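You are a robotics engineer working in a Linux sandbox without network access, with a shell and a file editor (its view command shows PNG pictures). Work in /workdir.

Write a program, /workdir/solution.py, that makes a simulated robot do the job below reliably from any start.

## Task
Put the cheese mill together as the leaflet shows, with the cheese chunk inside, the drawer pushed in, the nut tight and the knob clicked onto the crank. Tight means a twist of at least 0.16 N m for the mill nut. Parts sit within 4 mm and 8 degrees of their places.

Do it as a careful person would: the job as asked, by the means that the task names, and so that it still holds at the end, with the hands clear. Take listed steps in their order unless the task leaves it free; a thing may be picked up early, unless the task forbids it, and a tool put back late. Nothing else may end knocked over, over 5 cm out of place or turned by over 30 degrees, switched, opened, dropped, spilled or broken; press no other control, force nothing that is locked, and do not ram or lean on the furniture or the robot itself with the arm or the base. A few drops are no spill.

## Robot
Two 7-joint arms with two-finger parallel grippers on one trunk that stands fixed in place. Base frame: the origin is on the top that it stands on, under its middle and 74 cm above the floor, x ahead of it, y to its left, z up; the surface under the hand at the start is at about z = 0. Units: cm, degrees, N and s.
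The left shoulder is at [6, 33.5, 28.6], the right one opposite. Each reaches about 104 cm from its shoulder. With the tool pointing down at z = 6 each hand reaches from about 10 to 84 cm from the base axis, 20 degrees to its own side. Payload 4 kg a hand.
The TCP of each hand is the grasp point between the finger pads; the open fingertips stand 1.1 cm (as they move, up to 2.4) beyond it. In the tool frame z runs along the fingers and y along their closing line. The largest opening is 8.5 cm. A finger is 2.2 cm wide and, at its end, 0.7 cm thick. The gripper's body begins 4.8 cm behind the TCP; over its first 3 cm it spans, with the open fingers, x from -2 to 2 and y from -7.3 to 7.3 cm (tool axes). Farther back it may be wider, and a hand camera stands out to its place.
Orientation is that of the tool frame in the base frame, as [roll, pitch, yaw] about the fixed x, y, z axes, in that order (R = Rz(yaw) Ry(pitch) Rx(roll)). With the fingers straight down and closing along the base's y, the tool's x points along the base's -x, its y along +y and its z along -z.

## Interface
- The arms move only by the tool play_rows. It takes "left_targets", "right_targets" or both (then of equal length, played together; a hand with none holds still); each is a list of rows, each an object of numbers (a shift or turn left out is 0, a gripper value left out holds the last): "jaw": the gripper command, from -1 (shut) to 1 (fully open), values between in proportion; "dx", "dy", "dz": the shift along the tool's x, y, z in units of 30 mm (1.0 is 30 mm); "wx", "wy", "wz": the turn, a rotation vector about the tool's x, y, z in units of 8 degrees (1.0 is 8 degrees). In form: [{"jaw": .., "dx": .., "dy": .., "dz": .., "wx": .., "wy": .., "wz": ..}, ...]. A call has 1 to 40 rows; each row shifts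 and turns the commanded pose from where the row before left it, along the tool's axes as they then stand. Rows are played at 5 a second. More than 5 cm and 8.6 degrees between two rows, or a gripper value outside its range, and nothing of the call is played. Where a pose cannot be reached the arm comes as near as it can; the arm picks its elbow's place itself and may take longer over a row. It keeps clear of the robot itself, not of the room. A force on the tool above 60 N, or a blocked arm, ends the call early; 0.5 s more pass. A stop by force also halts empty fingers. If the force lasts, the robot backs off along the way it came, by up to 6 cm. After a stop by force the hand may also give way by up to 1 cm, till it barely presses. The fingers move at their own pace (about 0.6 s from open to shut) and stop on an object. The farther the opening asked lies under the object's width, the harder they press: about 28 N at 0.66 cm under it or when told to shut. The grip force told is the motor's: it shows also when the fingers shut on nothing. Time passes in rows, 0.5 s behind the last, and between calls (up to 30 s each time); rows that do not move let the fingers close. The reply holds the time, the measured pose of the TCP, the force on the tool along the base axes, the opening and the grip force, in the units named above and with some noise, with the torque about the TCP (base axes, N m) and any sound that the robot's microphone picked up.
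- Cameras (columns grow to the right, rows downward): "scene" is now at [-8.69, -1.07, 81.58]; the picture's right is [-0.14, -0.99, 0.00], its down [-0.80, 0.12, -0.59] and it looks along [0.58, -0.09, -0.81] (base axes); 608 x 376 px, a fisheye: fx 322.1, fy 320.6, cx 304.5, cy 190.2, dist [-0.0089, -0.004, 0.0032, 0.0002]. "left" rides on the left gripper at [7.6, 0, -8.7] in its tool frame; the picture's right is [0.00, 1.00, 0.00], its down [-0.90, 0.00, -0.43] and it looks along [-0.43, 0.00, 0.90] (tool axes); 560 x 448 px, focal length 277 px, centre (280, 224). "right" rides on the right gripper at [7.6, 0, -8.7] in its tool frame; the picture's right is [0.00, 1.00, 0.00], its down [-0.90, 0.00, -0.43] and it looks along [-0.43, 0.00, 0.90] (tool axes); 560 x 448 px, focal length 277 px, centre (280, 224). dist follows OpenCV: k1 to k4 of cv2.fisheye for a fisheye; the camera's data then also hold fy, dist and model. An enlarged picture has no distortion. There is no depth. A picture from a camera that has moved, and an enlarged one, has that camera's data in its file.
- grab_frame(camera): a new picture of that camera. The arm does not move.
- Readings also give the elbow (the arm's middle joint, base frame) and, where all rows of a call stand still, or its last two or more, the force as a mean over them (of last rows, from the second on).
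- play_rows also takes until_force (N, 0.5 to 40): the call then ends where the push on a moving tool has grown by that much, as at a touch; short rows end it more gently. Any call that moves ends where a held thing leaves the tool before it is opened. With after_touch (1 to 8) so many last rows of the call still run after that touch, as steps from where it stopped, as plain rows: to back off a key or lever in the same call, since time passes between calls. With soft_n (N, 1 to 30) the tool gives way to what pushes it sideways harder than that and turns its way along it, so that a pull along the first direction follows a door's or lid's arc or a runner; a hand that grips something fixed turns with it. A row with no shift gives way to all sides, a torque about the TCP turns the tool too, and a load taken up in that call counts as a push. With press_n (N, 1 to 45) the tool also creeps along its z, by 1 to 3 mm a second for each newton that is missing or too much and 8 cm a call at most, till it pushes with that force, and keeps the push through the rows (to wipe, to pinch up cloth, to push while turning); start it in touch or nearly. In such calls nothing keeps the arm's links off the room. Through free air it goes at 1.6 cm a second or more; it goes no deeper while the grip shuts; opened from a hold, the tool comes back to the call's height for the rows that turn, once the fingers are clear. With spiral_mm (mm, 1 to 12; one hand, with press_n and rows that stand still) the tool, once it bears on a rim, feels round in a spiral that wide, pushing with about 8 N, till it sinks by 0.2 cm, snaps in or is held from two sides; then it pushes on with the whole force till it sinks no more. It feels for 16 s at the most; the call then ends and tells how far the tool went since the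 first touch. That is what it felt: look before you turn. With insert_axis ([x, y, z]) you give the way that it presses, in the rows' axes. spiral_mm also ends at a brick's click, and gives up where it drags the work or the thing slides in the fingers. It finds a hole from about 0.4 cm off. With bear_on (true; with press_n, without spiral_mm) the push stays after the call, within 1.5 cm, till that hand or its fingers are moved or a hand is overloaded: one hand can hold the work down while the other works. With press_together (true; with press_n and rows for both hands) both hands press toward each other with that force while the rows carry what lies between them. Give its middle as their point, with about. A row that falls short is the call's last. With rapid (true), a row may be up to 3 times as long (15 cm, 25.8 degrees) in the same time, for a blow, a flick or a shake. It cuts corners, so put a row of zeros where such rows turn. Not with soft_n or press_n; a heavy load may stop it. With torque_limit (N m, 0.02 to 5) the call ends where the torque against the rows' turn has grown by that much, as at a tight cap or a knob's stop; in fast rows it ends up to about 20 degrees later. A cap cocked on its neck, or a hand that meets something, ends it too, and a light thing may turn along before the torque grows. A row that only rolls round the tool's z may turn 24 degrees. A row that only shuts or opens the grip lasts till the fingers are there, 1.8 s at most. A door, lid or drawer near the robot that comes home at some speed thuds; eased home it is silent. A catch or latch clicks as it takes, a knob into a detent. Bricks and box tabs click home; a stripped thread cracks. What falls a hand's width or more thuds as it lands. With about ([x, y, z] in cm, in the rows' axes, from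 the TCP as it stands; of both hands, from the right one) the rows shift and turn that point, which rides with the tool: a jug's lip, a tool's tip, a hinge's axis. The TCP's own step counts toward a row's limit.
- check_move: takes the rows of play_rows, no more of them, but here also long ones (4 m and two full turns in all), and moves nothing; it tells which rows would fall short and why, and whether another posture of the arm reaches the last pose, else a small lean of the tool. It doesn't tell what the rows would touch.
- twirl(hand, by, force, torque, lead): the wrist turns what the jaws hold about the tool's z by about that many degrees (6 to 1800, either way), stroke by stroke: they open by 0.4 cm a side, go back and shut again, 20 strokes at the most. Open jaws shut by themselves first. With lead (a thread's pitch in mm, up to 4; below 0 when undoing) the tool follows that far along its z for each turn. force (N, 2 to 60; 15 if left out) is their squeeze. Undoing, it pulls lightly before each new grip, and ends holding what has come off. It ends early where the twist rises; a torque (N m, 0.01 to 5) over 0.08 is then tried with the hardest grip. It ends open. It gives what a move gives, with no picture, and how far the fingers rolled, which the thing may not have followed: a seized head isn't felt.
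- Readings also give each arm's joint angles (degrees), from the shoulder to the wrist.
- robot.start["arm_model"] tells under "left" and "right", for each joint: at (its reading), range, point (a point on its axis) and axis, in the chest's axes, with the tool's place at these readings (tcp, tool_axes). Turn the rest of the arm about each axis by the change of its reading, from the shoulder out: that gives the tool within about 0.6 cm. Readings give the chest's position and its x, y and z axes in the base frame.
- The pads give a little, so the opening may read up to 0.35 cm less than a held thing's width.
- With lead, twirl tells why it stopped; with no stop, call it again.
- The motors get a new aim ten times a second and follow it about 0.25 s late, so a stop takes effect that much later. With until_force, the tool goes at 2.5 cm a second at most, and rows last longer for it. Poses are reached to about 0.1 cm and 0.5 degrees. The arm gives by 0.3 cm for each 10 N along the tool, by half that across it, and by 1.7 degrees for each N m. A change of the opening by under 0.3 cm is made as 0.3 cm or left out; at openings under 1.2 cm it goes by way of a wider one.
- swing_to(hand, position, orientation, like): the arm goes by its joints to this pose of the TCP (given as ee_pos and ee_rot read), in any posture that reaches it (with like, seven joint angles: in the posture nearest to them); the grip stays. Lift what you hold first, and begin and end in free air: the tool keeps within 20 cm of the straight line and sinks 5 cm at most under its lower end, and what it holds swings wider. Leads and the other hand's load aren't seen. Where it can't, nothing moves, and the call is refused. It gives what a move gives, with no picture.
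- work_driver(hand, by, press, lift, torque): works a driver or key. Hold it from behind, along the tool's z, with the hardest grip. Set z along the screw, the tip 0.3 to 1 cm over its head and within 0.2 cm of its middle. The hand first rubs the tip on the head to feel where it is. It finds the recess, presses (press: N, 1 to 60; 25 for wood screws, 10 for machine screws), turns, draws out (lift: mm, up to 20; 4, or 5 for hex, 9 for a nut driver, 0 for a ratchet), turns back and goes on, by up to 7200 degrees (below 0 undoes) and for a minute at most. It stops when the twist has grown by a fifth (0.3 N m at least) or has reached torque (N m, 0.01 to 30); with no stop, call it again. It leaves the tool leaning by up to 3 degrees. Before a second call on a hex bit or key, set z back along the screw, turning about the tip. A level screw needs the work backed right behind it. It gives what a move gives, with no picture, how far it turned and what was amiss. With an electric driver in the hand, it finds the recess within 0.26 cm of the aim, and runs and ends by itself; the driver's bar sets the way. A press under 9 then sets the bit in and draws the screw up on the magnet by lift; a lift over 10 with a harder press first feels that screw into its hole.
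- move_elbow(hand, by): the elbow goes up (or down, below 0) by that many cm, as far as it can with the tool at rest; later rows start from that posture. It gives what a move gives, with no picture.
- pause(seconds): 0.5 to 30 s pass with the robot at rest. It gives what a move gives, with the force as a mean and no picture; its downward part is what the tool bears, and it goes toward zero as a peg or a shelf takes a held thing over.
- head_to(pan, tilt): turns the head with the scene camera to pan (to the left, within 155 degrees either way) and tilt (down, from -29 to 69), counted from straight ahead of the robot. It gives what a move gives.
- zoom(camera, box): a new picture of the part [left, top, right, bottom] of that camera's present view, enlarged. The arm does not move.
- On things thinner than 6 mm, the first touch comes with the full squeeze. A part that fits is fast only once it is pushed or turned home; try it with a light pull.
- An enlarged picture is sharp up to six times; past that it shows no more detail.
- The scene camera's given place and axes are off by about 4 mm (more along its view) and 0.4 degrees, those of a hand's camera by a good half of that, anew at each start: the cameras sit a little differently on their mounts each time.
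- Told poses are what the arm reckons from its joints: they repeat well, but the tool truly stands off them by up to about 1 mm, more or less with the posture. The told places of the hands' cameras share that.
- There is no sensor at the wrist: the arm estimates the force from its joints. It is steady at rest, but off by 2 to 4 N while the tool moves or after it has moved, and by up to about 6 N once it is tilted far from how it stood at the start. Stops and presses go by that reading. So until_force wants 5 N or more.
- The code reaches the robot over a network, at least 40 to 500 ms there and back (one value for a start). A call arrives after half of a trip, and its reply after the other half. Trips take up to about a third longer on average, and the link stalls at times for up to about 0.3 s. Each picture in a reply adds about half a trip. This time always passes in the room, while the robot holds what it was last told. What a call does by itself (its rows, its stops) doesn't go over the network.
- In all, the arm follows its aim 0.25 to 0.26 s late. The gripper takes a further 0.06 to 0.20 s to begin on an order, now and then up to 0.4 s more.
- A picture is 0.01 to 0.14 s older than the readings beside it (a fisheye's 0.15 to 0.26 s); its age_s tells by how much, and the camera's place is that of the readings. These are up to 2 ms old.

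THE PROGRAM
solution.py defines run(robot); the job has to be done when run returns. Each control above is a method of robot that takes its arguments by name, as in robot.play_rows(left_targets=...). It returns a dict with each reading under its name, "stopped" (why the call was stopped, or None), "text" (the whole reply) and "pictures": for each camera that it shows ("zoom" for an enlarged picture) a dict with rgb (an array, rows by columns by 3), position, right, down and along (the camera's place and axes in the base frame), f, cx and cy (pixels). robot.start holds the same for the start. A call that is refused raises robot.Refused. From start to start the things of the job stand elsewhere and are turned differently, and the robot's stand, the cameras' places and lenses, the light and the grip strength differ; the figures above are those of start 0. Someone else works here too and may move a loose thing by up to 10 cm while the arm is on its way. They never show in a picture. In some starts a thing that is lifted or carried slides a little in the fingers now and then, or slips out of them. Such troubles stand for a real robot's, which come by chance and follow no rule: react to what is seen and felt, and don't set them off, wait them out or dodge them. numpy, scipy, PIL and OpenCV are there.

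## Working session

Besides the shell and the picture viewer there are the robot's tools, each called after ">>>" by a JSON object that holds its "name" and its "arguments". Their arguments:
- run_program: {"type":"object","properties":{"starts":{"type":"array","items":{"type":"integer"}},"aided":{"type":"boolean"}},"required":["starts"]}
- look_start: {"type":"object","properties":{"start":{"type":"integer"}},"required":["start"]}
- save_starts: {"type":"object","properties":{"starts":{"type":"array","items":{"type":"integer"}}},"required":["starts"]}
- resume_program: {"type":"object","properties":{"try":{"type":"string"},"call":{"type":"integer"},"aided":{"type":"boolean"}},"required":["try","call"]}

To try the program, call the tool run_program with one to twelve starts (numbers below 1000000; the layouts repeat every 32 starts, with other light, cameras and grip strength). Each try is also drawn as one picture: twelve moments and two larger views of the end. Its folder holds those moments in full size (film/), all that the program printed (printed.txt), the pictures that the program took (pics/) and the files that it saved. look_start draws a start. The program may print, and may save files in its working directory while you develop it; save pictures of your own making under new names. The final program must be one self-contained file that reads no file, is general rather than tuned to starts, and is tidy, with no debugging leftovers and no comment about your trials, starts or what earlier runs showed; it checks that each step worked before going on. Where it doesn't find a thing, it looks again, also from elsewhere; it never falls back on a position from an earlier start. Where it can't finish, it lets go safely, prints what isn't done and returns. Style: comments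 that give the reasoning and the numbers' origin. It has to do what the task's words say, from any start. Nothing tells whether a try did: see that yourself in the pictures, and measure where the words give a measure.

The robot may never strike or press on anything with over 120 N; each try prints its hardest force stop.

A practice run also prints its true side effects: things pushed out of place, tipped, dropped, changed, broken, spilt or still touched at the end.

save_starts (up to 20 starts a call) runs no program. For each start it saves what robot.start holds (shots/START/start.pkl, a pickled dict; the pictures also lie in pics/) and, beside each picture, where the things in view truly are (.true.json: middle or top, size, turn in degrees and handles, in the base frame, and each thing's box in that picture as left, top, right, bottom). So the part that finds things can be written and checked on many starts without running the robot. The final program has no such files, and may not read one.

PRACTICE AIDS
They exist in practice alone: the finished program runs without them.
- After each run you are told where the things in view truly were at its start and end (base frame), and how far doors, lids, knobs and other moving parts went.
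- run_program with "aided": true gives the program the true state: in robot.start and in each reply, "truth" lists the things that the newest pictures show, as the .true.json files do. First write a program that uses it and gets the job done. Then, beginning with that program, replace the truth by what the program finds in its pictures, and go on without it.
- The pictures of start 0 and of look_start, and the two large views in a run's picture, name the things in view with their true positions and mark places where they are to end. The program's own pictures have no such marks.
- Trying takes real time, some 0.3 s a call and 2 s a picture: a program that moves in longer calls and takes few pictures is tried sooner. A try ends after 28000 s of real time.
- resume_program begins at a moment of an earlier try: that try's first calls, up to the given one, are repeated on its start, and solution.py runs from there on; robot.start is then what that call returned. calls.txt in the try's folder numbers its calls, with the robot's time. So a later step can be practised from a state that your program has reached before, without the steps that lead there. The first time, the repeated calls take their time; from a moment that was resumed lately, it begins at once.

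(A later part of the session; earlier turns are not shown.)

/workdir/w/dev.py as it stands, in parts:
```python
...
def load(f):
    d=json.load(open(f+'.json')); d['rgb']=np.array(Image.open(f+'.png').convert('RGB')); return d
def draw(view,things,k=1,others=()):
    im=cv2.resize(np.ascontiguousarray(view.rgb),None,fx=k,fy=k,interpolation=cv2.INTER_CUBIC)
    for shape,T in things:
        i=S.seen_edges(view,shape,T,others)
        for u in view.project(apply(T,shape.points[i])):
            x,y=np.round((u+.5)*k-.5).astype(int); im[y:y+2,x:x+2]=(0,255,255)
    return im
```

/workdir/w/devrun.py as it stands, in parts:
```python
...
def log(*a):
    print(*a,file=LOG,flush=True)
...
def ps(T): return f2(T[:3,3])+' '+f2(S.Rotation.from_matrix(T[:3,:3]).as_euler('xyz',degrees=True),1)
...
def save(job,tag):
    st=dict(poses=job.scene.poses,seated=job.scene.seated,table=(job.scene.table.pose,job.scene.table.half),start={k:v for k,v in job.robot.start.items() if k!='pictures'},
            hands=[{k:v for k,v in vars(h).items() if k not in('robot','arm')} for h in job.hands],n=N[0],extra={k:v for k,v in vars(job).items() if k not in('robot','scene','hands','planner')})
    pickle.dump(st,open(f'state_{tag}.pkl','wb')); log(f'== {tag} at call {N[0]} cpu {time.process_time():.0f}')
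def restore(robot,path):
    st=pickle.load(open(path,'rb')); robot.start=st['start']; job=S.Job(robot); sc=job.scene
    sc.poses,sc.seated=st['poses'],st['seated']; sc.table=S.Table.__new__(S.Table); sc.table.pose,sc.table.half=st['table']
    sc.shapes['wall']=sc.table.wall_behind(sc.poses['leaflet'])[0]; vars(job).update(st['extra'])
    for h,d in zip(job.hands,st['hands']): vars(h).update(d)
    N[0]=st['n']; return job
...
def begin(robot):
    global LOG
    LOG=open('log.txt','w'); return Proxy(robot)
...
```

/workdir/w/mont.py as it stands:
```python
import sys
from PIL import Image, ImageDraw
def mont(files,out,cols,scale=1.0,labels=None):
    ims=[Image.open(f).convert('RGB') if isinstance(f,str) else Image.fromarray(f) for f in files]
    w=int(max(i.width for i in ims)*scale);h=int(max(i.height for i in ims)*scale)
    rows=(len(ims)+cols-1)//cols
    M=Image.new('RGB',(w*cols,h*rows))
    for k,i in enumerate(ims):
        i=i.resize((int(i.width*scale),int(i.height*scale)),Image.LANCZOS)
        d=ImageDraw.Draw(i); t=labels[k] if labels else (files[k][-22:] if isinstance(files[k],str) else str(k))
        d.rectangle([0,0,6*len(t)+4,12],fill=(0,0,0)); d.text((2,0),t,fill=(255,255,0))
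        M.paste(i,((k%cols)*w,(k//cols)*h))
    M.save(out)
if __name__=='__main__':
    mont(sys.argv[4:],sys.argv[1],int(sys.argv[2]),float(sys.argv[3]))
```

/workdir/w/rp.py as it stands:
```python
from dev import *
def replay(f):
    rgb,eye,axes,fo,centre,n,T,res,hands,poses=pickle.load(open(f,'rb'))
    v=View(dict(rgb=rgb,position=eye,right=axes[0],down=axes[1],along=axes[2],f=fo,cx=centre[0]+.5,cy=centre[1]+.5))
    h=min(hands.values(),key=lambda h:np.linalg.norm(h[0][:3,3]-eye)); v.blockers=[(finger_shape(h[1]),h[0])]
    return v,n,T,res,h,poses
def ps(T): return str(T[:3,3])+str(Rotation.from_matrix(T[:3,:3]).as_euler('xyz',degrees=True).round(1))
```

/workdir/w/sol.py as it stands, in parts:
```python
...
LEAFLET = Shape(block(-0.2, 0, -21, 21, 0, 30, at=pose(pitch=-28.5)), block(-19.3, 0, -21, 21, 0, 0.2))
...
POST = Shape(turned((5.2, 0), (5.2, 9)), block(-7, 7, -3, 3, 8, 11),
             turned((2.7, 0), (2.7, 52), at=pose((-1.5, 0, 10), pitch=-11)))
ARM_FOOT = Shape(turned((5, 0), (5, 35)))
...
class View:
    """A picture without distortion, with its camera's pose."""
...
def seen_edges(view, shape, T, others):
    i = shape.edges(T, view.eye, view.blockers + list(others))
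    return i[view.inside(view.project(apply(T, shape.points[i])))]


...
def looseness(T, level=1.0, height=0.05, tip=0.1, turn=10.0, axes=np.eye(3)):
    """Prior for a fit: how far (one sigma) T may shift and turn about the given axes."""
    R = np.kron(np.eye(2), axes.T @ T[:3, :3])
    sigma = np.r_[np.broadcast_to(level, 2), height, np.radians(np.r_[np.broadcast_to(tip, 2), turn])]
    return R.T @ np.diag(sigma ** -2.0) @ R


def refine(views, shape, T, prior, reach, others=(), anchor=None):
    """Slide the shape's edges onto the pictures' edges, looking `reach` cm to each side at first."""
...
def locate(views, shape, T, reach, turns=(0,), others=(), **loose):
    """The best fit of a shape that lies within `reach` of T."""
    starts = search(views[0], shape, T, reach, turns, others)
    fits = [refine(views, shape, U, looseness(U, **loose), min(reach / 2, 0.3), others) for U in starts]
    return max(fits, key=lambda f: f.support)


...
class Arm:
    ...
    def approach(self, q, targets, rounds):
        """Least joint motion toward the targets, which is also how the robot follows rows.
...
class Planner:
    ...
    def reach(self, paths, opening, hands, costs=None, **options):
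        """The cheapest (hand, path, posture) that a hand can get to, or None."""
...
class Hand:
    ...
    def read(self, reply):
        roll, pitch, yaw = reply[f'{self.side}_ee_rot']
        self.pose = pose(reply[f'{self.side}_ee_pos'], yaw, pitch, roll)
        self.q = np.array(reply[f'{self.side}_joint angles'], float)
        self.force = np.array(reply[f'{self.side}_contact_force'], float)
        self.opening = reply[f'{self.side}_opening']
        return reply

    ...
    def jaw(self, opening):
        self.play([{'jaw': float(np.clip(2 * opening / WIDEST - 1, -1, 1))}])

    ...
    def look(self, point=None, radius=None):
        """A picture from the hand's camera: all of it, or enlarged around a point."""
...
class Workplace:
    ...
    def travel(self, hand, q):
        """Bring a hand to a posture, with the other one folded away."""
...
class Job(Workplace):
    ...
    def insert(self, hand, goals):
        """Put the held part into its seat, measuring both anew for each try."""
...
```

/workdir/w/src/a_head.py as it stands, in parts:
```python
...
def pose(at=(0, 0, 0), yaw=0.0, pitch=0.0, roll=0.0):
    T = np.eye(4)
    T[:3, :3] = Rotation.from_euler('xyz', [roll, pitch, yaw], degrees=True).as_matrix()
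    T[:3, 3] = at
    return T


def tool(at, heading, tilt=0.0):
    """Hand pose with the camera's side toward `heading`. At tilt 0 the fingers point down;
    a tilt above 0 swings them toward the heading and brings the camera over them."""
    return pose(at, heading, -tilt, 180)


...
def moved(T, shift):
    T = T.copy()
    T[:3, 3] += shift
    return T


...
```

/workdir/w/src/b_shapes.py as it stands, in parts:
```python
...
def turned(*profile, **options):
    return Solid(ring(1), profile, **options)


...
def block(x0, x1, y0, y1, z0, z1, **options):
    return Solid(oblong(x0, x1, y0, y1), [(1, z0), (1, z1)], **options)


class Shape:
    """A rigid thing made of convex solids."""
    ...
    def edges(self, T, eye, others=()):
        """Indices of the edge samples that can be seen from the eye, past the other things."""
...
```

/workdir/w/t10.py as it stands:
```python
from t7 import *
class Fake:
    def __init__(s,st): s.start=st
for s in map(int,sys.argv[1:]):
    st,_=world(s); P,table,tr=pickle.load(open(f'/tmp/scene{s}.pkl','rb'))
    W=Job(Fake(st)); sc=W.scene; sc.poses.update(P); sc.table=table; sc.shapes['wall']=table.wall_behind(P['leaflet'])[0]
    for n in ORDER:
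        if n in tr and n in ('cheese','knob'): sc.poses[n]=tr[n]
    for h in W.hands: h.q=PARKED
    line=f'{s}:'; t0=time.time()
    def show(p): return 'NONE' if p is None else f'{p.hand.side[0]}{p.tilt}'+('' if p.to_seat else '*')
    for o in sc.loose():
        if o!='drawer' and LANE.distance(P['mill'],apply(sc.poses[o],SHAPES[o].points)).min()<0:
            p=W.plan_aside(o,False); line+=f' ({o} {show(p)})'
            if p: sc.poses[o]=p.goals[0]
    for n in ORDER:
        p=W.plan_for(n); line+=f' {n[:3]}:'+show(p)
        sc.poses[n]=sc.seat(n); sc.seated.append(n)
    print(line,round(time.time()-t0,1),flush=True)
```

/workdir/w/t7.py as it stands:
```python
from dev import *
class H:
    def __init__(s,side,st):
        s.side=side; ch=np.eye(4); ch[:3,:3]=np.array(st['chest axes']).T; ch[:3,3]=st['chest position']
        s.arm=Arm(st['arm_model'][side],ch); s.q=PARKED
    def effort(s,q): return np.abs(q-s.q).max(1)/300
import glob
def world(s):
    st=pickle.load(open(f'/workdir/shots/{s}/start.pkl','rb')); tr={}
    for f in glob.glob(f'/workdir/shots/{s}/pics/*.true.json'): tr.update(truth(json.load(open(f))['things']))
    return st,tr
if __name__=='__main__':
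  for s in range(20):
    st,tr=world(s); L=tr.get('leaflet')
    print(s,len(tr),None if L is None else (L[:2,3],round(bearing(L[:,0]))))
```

View /tmp/m.png

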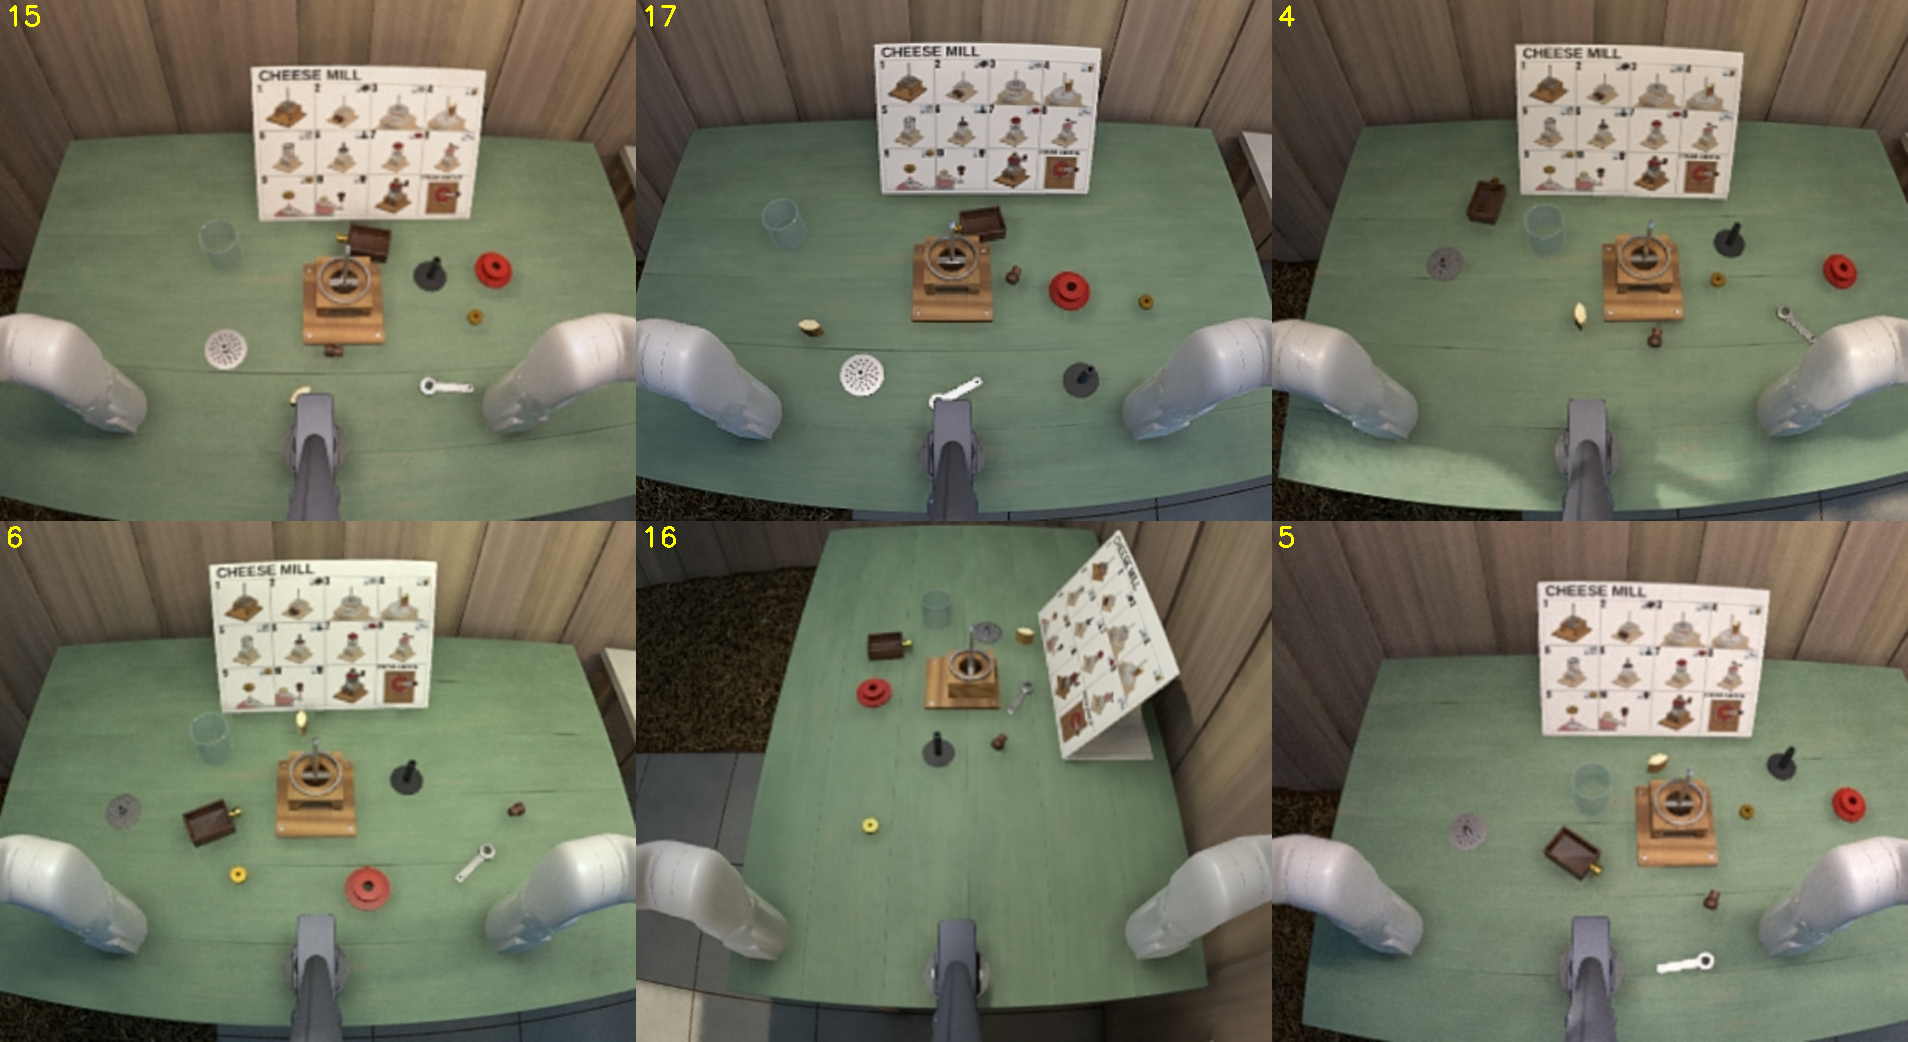

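```bash
cd /workdir/w
cat > /tmp/v2.py <<'E'
import sys; sys.path.insert(0,'/workdir/w')
from dev import *
import glob
# hand pictures that show the post
c=[]
for f in glob.glob('/workdir/runs/0*/pics/*.json'):
    if 'scene' in f or '007_' in f or '008_' in f: continue
    d=json.load(open(f))
    if 'position' not in d or d['position'][2]>60 or 'f' not in d: continue
    q=(np.array([3,0,9])-d['position'])@np.array([d['right'],d['down'],d['along']]).T
    if q[2]>5:
        u=np.array([d['cx'],d['cy']])+d['f']*q[:2]/q[2]
        if 60<u[0]<500 and 40<u[1]<400: c.append((q[2]/d['f'],f[:-5],np.round(d['position'])))
c.sort(key=lambda x:x[0])
for x in c[:12]: print(x[1][14:],x[2])
ims=[draw(View(load(f)),[(POST,np.eye(4))],1) for _,f,_ in c[:6]]
Image.fromarray(np.vstack([np.hstack(ims[i:i+3]) for i in range(0,6,3)])).save('/tmp/m.png')
E
python3 /tmp/v2.py; python3 -c "
import pickle; s=pickle.load(open('/workdir/shots/0/start.pkl','rb')); print(s['arm_model']['left']['range'])"
```

```text
012_start7/pics/043_right [12. 10. 28.]
012_start7/pics/039_right [ 7. 11. 28.]
012_start7/pics/025_right [23.  7. 26.]
012_start7/pics/184_left [ 29. -19.  30.]
005_start0/pics/064_zoom [ 27. -10.  35.]
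[[-175.0, 175.0], [-126.0, 126.0], [-175.0, 175.0], [2.0, 145.0], [-175.0, 175.0], [-117.0, 117.0], [-175.0, 175.0]]Traceback (most recent call last):
  File "/tmp/v2.py", line 17, in <module>
    Image.fromarray(np.vstack([np.hstack(ims[i:i+3]) for i in range(0,6,3)])).save('/tmp/m.png')
                    ~~~~~~~~~^^^^^^^^^^^^^^^^^^^^^^^^^^^^^^^^^^^^^^^^^^^^^^^
    return _nx.concatenate(arrs, 0, dtype=dtype, casting=casting)
           ~~~~~~~~~~~~~~~^^^^^^^^^^^^^^^^^^^^^^^^^^^^^^^^^^^^^^^
ValueError: all the input array dimensions except for the concatenation axis must match exactly, but along dimension 1, the array at index 0 has size 1680 and the array at index 1 has size 1120
```

View /tmp/m.png

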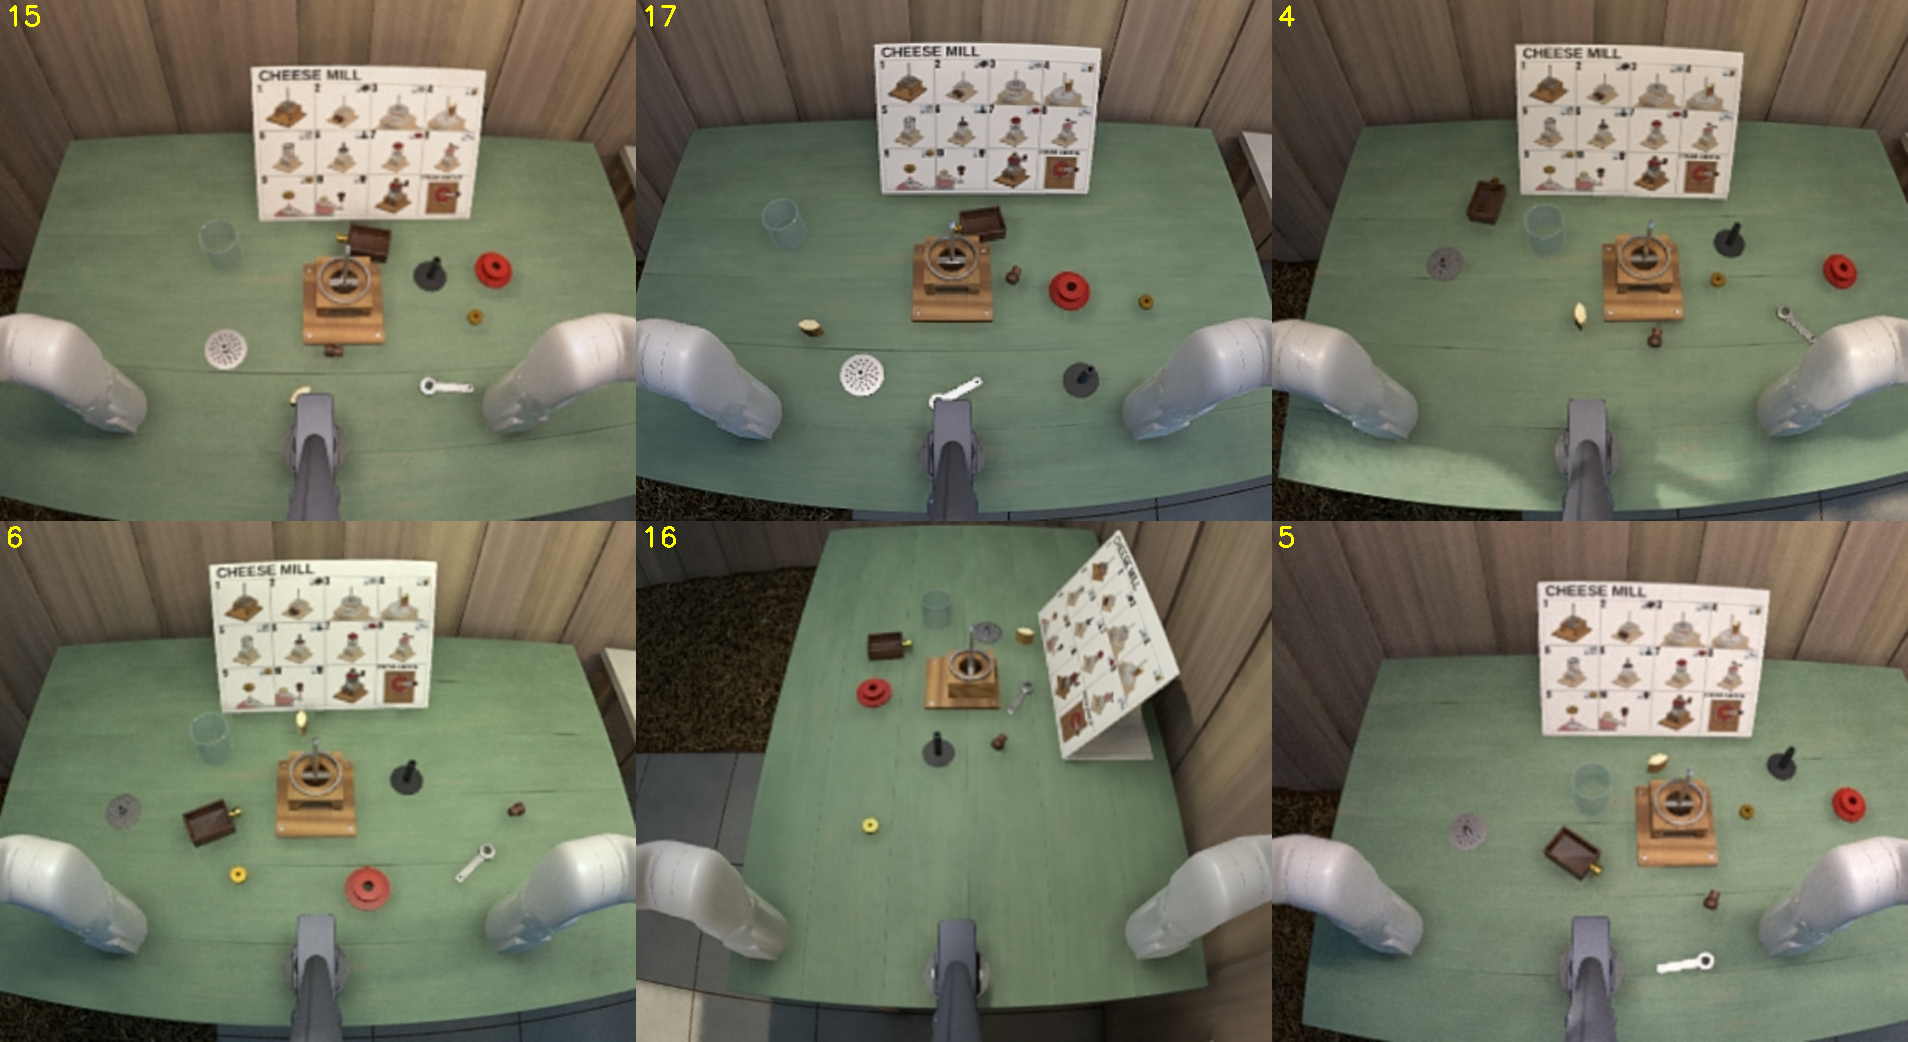

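```bash
cd /workdir; cat > solution.py <<'E'
import sys; sys.path.insert(0,'/workdir/w')
import devrun,pickle,numpy as np
from devrun import S,log,f2,ps
def run(robot):
    now=robot.start; P=devrun.begin(robot)
    job=devrun.restore(P,'/workdir/runs/012_start7/state_disc.pkl')
    for h in job.hands: h.read(now); h.aim=h.pose
    out=[]
    def view(target,heads,tilts,dist):
        paths=[]
        for hd in heads:
            for t in tilts:
                T=S.tool((0,0,0),hd,t); C=T@S.CAMERA
                paths.append(S.moved(T,np.array(target)-dist*C[:3,2]-C[:3,3])[None])
        c=job.planner.reach(paths,8.5,job.hands)
        if c is None: log('none',target,heads); return
        h=c[0]; h.jaw(8.5); job.travel(h,c[2]); v=h.look(); out.append((v.rgb,v.eye,v.axes,v.f,v.centre))
    view((1,0,9),(-90,-100,-110,-120),(85,75,65),28)
    view((1,0,9),(-150,-160,-140),(85,75,65),28)
    view((0,0,32),(-100,-120,-140),(100,90,80),34)
    view((6,-33.5,10),(-120,-135,-105),(90,80,70),30)
    view((6,33.5,14),(120,135,105),(90,80,70),30)
    view((55,-15,10),(60,75,45),(75,65),35)
    pickle.dump(out,open('views.pkl','wb')); log(ps(devrun.TRUTH['leaflet']),ps(job.scene.poses['leaflet']))
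E
```

```text
(no output)
```

>>> {"name": "resume_program", "arguments": {"try": "012_start7", "call": 65, "aided": true}}

```text
start 7: the program ran to its end; ended at 193 s after 21 calls; force stops 0; side effects: none; picture: runs/017_start7/film.png
truly, at the start (base frame, cm): mill drawer middle [14.1, 9.0, 1.7], turned 75.0 degrees; grating disc middle [38.0, 22.8, 0.8], turned 13.0 degrees; cheese chunk middle [12.7, 20.5, 1.7], turned -146.0 degrees; mill barrel middle [35.9, 33.4, 3.5], turned -164.0 degrees; press plate middle [28.1, -11.5, 3.3], turned -155.0 degrees; mill lid middle [37.0, -22.8, 1.3], turned 38.0 degrees; mill crank middle [37.1, 13.4, 0.9], turned 171.0 degrees; crank knob middle [4.1, -16.7, 1.3], turned -81.0 degrees; mill nut middle [25.0, -20.6, 0.7], turned 45.0 degrees; leaflet middle [60.8, 3.5, 13.3], turned -91.0 degrees
truly, at the end (base frame, cm): mill drawer middle [31.5, -0.1, 2.7], turned -90.0 degrees; grating disc middle [38.0, 22.8, 0.8], turned 13.0 degrees; cheese chunk middle [12.7, 20.5, 1.7], turned -146.0 degrees; mill barrel middle [35.9, 33.4, 3.5], turned -164.0 degrees; press plate middle [28.1, -11.5, 3.3], turned -155.0 degrees; mill lid middle [37.0, -22.8, 1.3], turned 38.0 degrees; mill crank middle [37.1, 13.4, 0.9], turned 171.0 degrees; crank knob middle [4.1, -16.7, 1.3], turned -81.0 degrees; mill nut middle [25.0, -20.6, 0.7], turned 45.0 degrees; leaflet middle [60.8, 3.5, 13.3], turned -91.0 degrees
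```

```bash
cd /workdir/w; grep -v '^#' ../runs/017_start7/log.txt; cat > /tmp/v3.py <<'E'
import sys; sys.path.insert(0,'/workdir/w')
from dev import *
V=[View(dict(rgb=r,position=e,right=a[0],down=a[1],along=a[2],f=f,cx=c[0]+.5,cy=c[1]+.5)) for r,e,a,f,c in pickle.load(open('/workdir/runs/017_start7/views.pkl','rb'))]
P=pickle.load(open('/workdir/runs/012_start7/state_disc.pkl','rb'))['poses']
if __name__=='__main__':
    th=[(POST,pose()),(ARM_FOOT,P['left foot']),(ARM_FOOT,P['right foot']),(LEAFLET,P['leaflet'])]
    ims=[draw(v,th,1) for v in V]
    while len(ims)%3: ims.append(ims[0]*0)
    Image.fromarray(np.vstack([np.hstack(ims[i:i+3]) for i in range(0,len(ims),3)])).save('/tmp/m.png')
    for v in V: print(v.eye)
E
python3 /tmp/v3.py
```

```text
none (1, 0, 9) (-90, -100, -110, -120)
[51.15 3.67 0.00] [0.0 0.0 179.0] [51.74 3.51 0.01] [0.0 0.0 -179.2]
[23.63  8.29 23.24]
[25.02 21.04 41.07]
[ 20.79 -18.6   31.38]
[20.47 18.84 35.12]
[ 49.19 -36.07  36.59]
```

View /tmp/m.png

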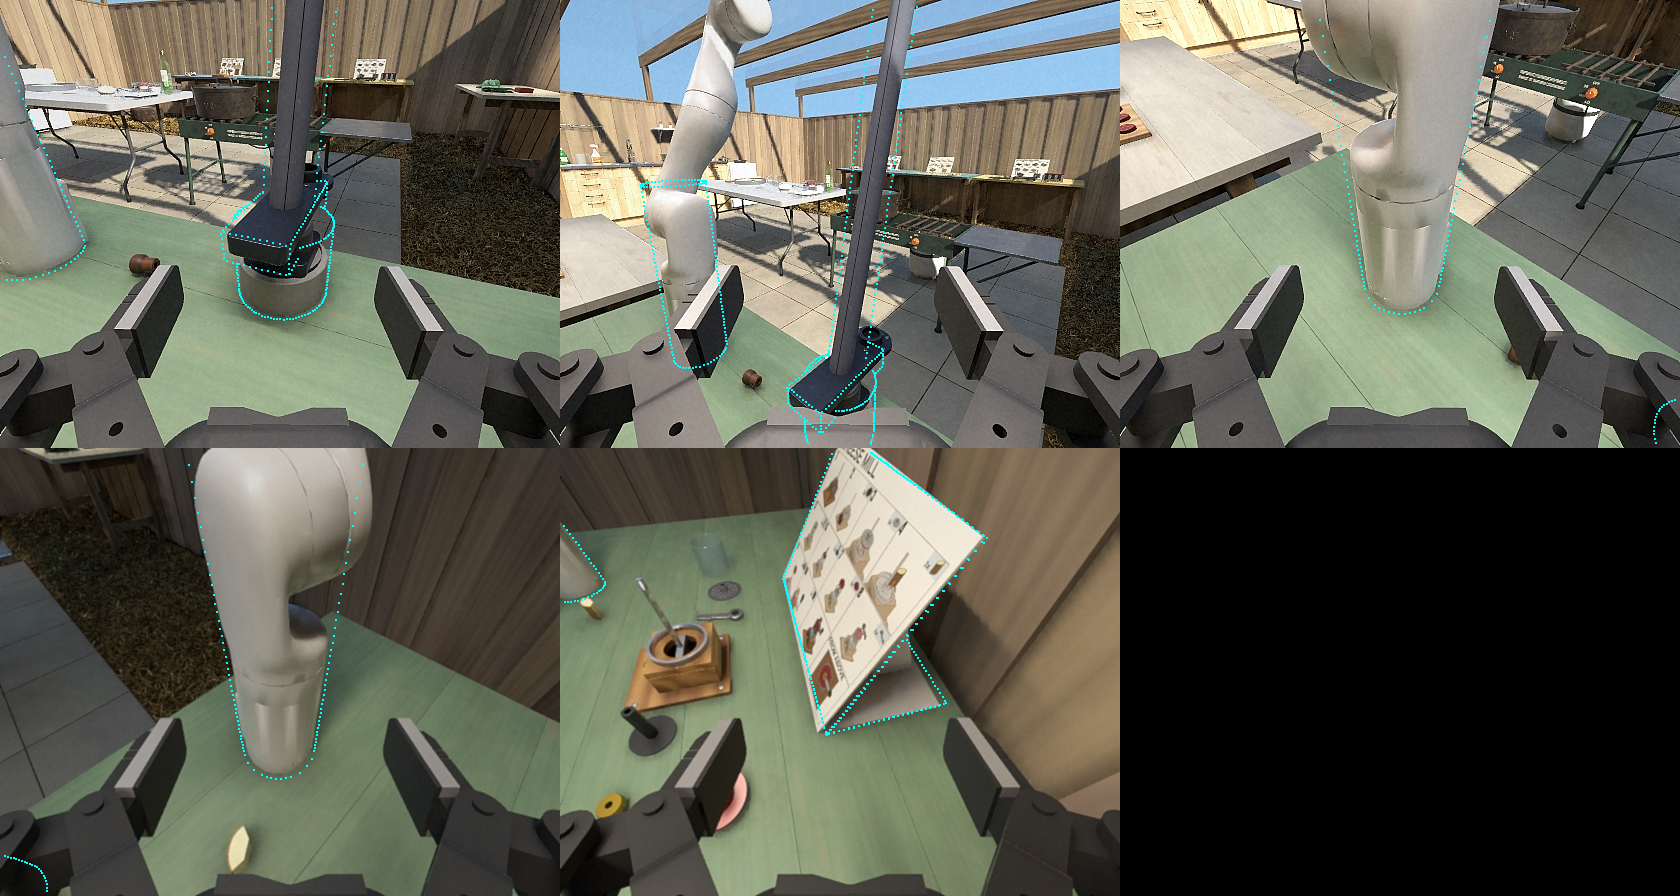

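```bash
cd /workdir/w; cat > /tmp/v4.py <<'E'
import sys; sys.path.insert(0,'/tmp')
from v3 import *
from rp import ps
v5=View(load('/workdir/runs/005_start0/pics/064_zoom'))
for r in (1.5,1.65,1.8,2.0):
    sh=Shape(turned((r,2),(r,45))); T=pose((-1.5,0,10),pitch=-12)
    f=refine([V[0],V[1],v5],sh,T,looseness(T,2,.01,4,.1),1.5); f=refine([V[0],V[1],v5],sh,f.pose,looseness(T,2,.01,4,.1),.6); print(r,round(f.support,2),ps(f.pose))
for x1,y,z0,z1 in itertools.product((6.6,7),(2.5,2.75),(8,8.6),(10.2,10.6)):
    sh=Shape(block(-7,x1,-y,y,z0,z1)); T=pose()
    f=refine([V[0],V[1],v5],sh,T,looseness(T,.3,.3,.01,.1),.5); print(x1,y,z0,z1,round(f.support,2),f.pose[:3,3],end=' | ')
f=locate([V[4]],LEAFLET,P['leaflet'],3,(0,-3,3),level=3); print('\nleaflet',f.support,ps(f.pose))
import glob
for g in sorted(glob.glob('/workdir/runs/012_start7/pics/*t.png')):
    v=View(load(g[:-4])); T=P['leaflet']; sh=len(seen_edges(v,LEAFLET,T,[]))/len(LEAFLET.edges(T,v.eye))
    if sh>.1:
        f=locate([v],LEAFLET,T,3,(0,-3,3),level=3); print(g[-13:],v.eye,round(sh,2),round(f.support,2),ps(f.pose),np.sqrt(np.diag(np.linalg.inv(f.info[np.ix_([0,1,5],[0,1,5])]+1e-3*np.eye(3)))))
E
python3 /tmp/v4.py
```

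```text
1.5 0.64 [-0.22  0.01 10.05][ -0.1 -14.5   0. ]
1.65 0.77 [-0.39 -0.02 10.04][ -0.  -14.3   0. ]
1.8 0.45 [-0.71 -0.13 10.02][  0.1 -13.8  -0. ]
2.0 0.42 [-1.47 -0.06 10.  ][  0.6 -12.7  -0.1]
6.6 2.5 8 10.2 0.47 [ 0.19 -0.08  0.19] | 6.6 2.5 8 10.6 0.49 [ 0.3  -0.05  0.05] | 6.6 2.5 8.6 10.2 0.54 [0.26 0.08 0.21] | 6.6 2.5 8.6 10.6 0.59 [ 0.34  0.04 -0.  ] | 6.6 2.75 8 10.2 0.52 [ 0.17 -0.1   0.16] | 6.6 2.75 8 10.6 0.48 [ 0.05 -0.1  -0.19] | 6.6 2.75 8.6 10.2 0.63 [ 0.2  -0.1   0.17] | 6.6 2.75 8.6 10.6 0.54 [ 0.26 -0.14 -0.11] | 7 2.5 8 10.2 0.48 [ 0.02 -0.06  0.3 ] | 7 2.5 8 10.6 0.45 [-0.01 -0.05  0.04] | 7 2.5 8.6 10.2 0.55 [0.13 0.1  0.26] | 7 2.5 8.6 10.6 0.58 [-0.01  0.04 -0.  ] | 7 2.75 8 10.2 0.44 [ 0.07 -0.1   0.16] | 7 2.75 8 10.6 0.48 [-0.17 -0.1  -0.21] | 7 2.75 8.6 10.2 0.62 [ 0.1 -0.1  0.2] | 7 2.75 8.6 10.6 0.52 [-0.08 -0.15 -0.1 ] | 
leaflet 0.498955456342867 [52.3   4.13  0.03][  0.    0.  177.6]
/000_left.png [40.74 31.03 41.63] 0.72 0.78 [50.96  3.64  0.  ][  0.    0.  178.6] [0.03 0.04 0.  ]
000_right.png [ 35.04 -17.25  45.96] 0.85 0.71 [51.34  3.85  0.01][ -0.   0. 179.] [0.04 0.04 0.  ]
/097_left.png [39.37 24.06 28.34] 0.28 0.24 [52.02  4.02  0.01][  0.    0.  175.5] [ 0.05 31.62  0.01]
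/184_left.png [ 29.45 -18.65  29.62] 0.48 0.79 [51.48  3.57  0.01][  0.    0.  178.6] [0.03 0.05 0.  ]
```

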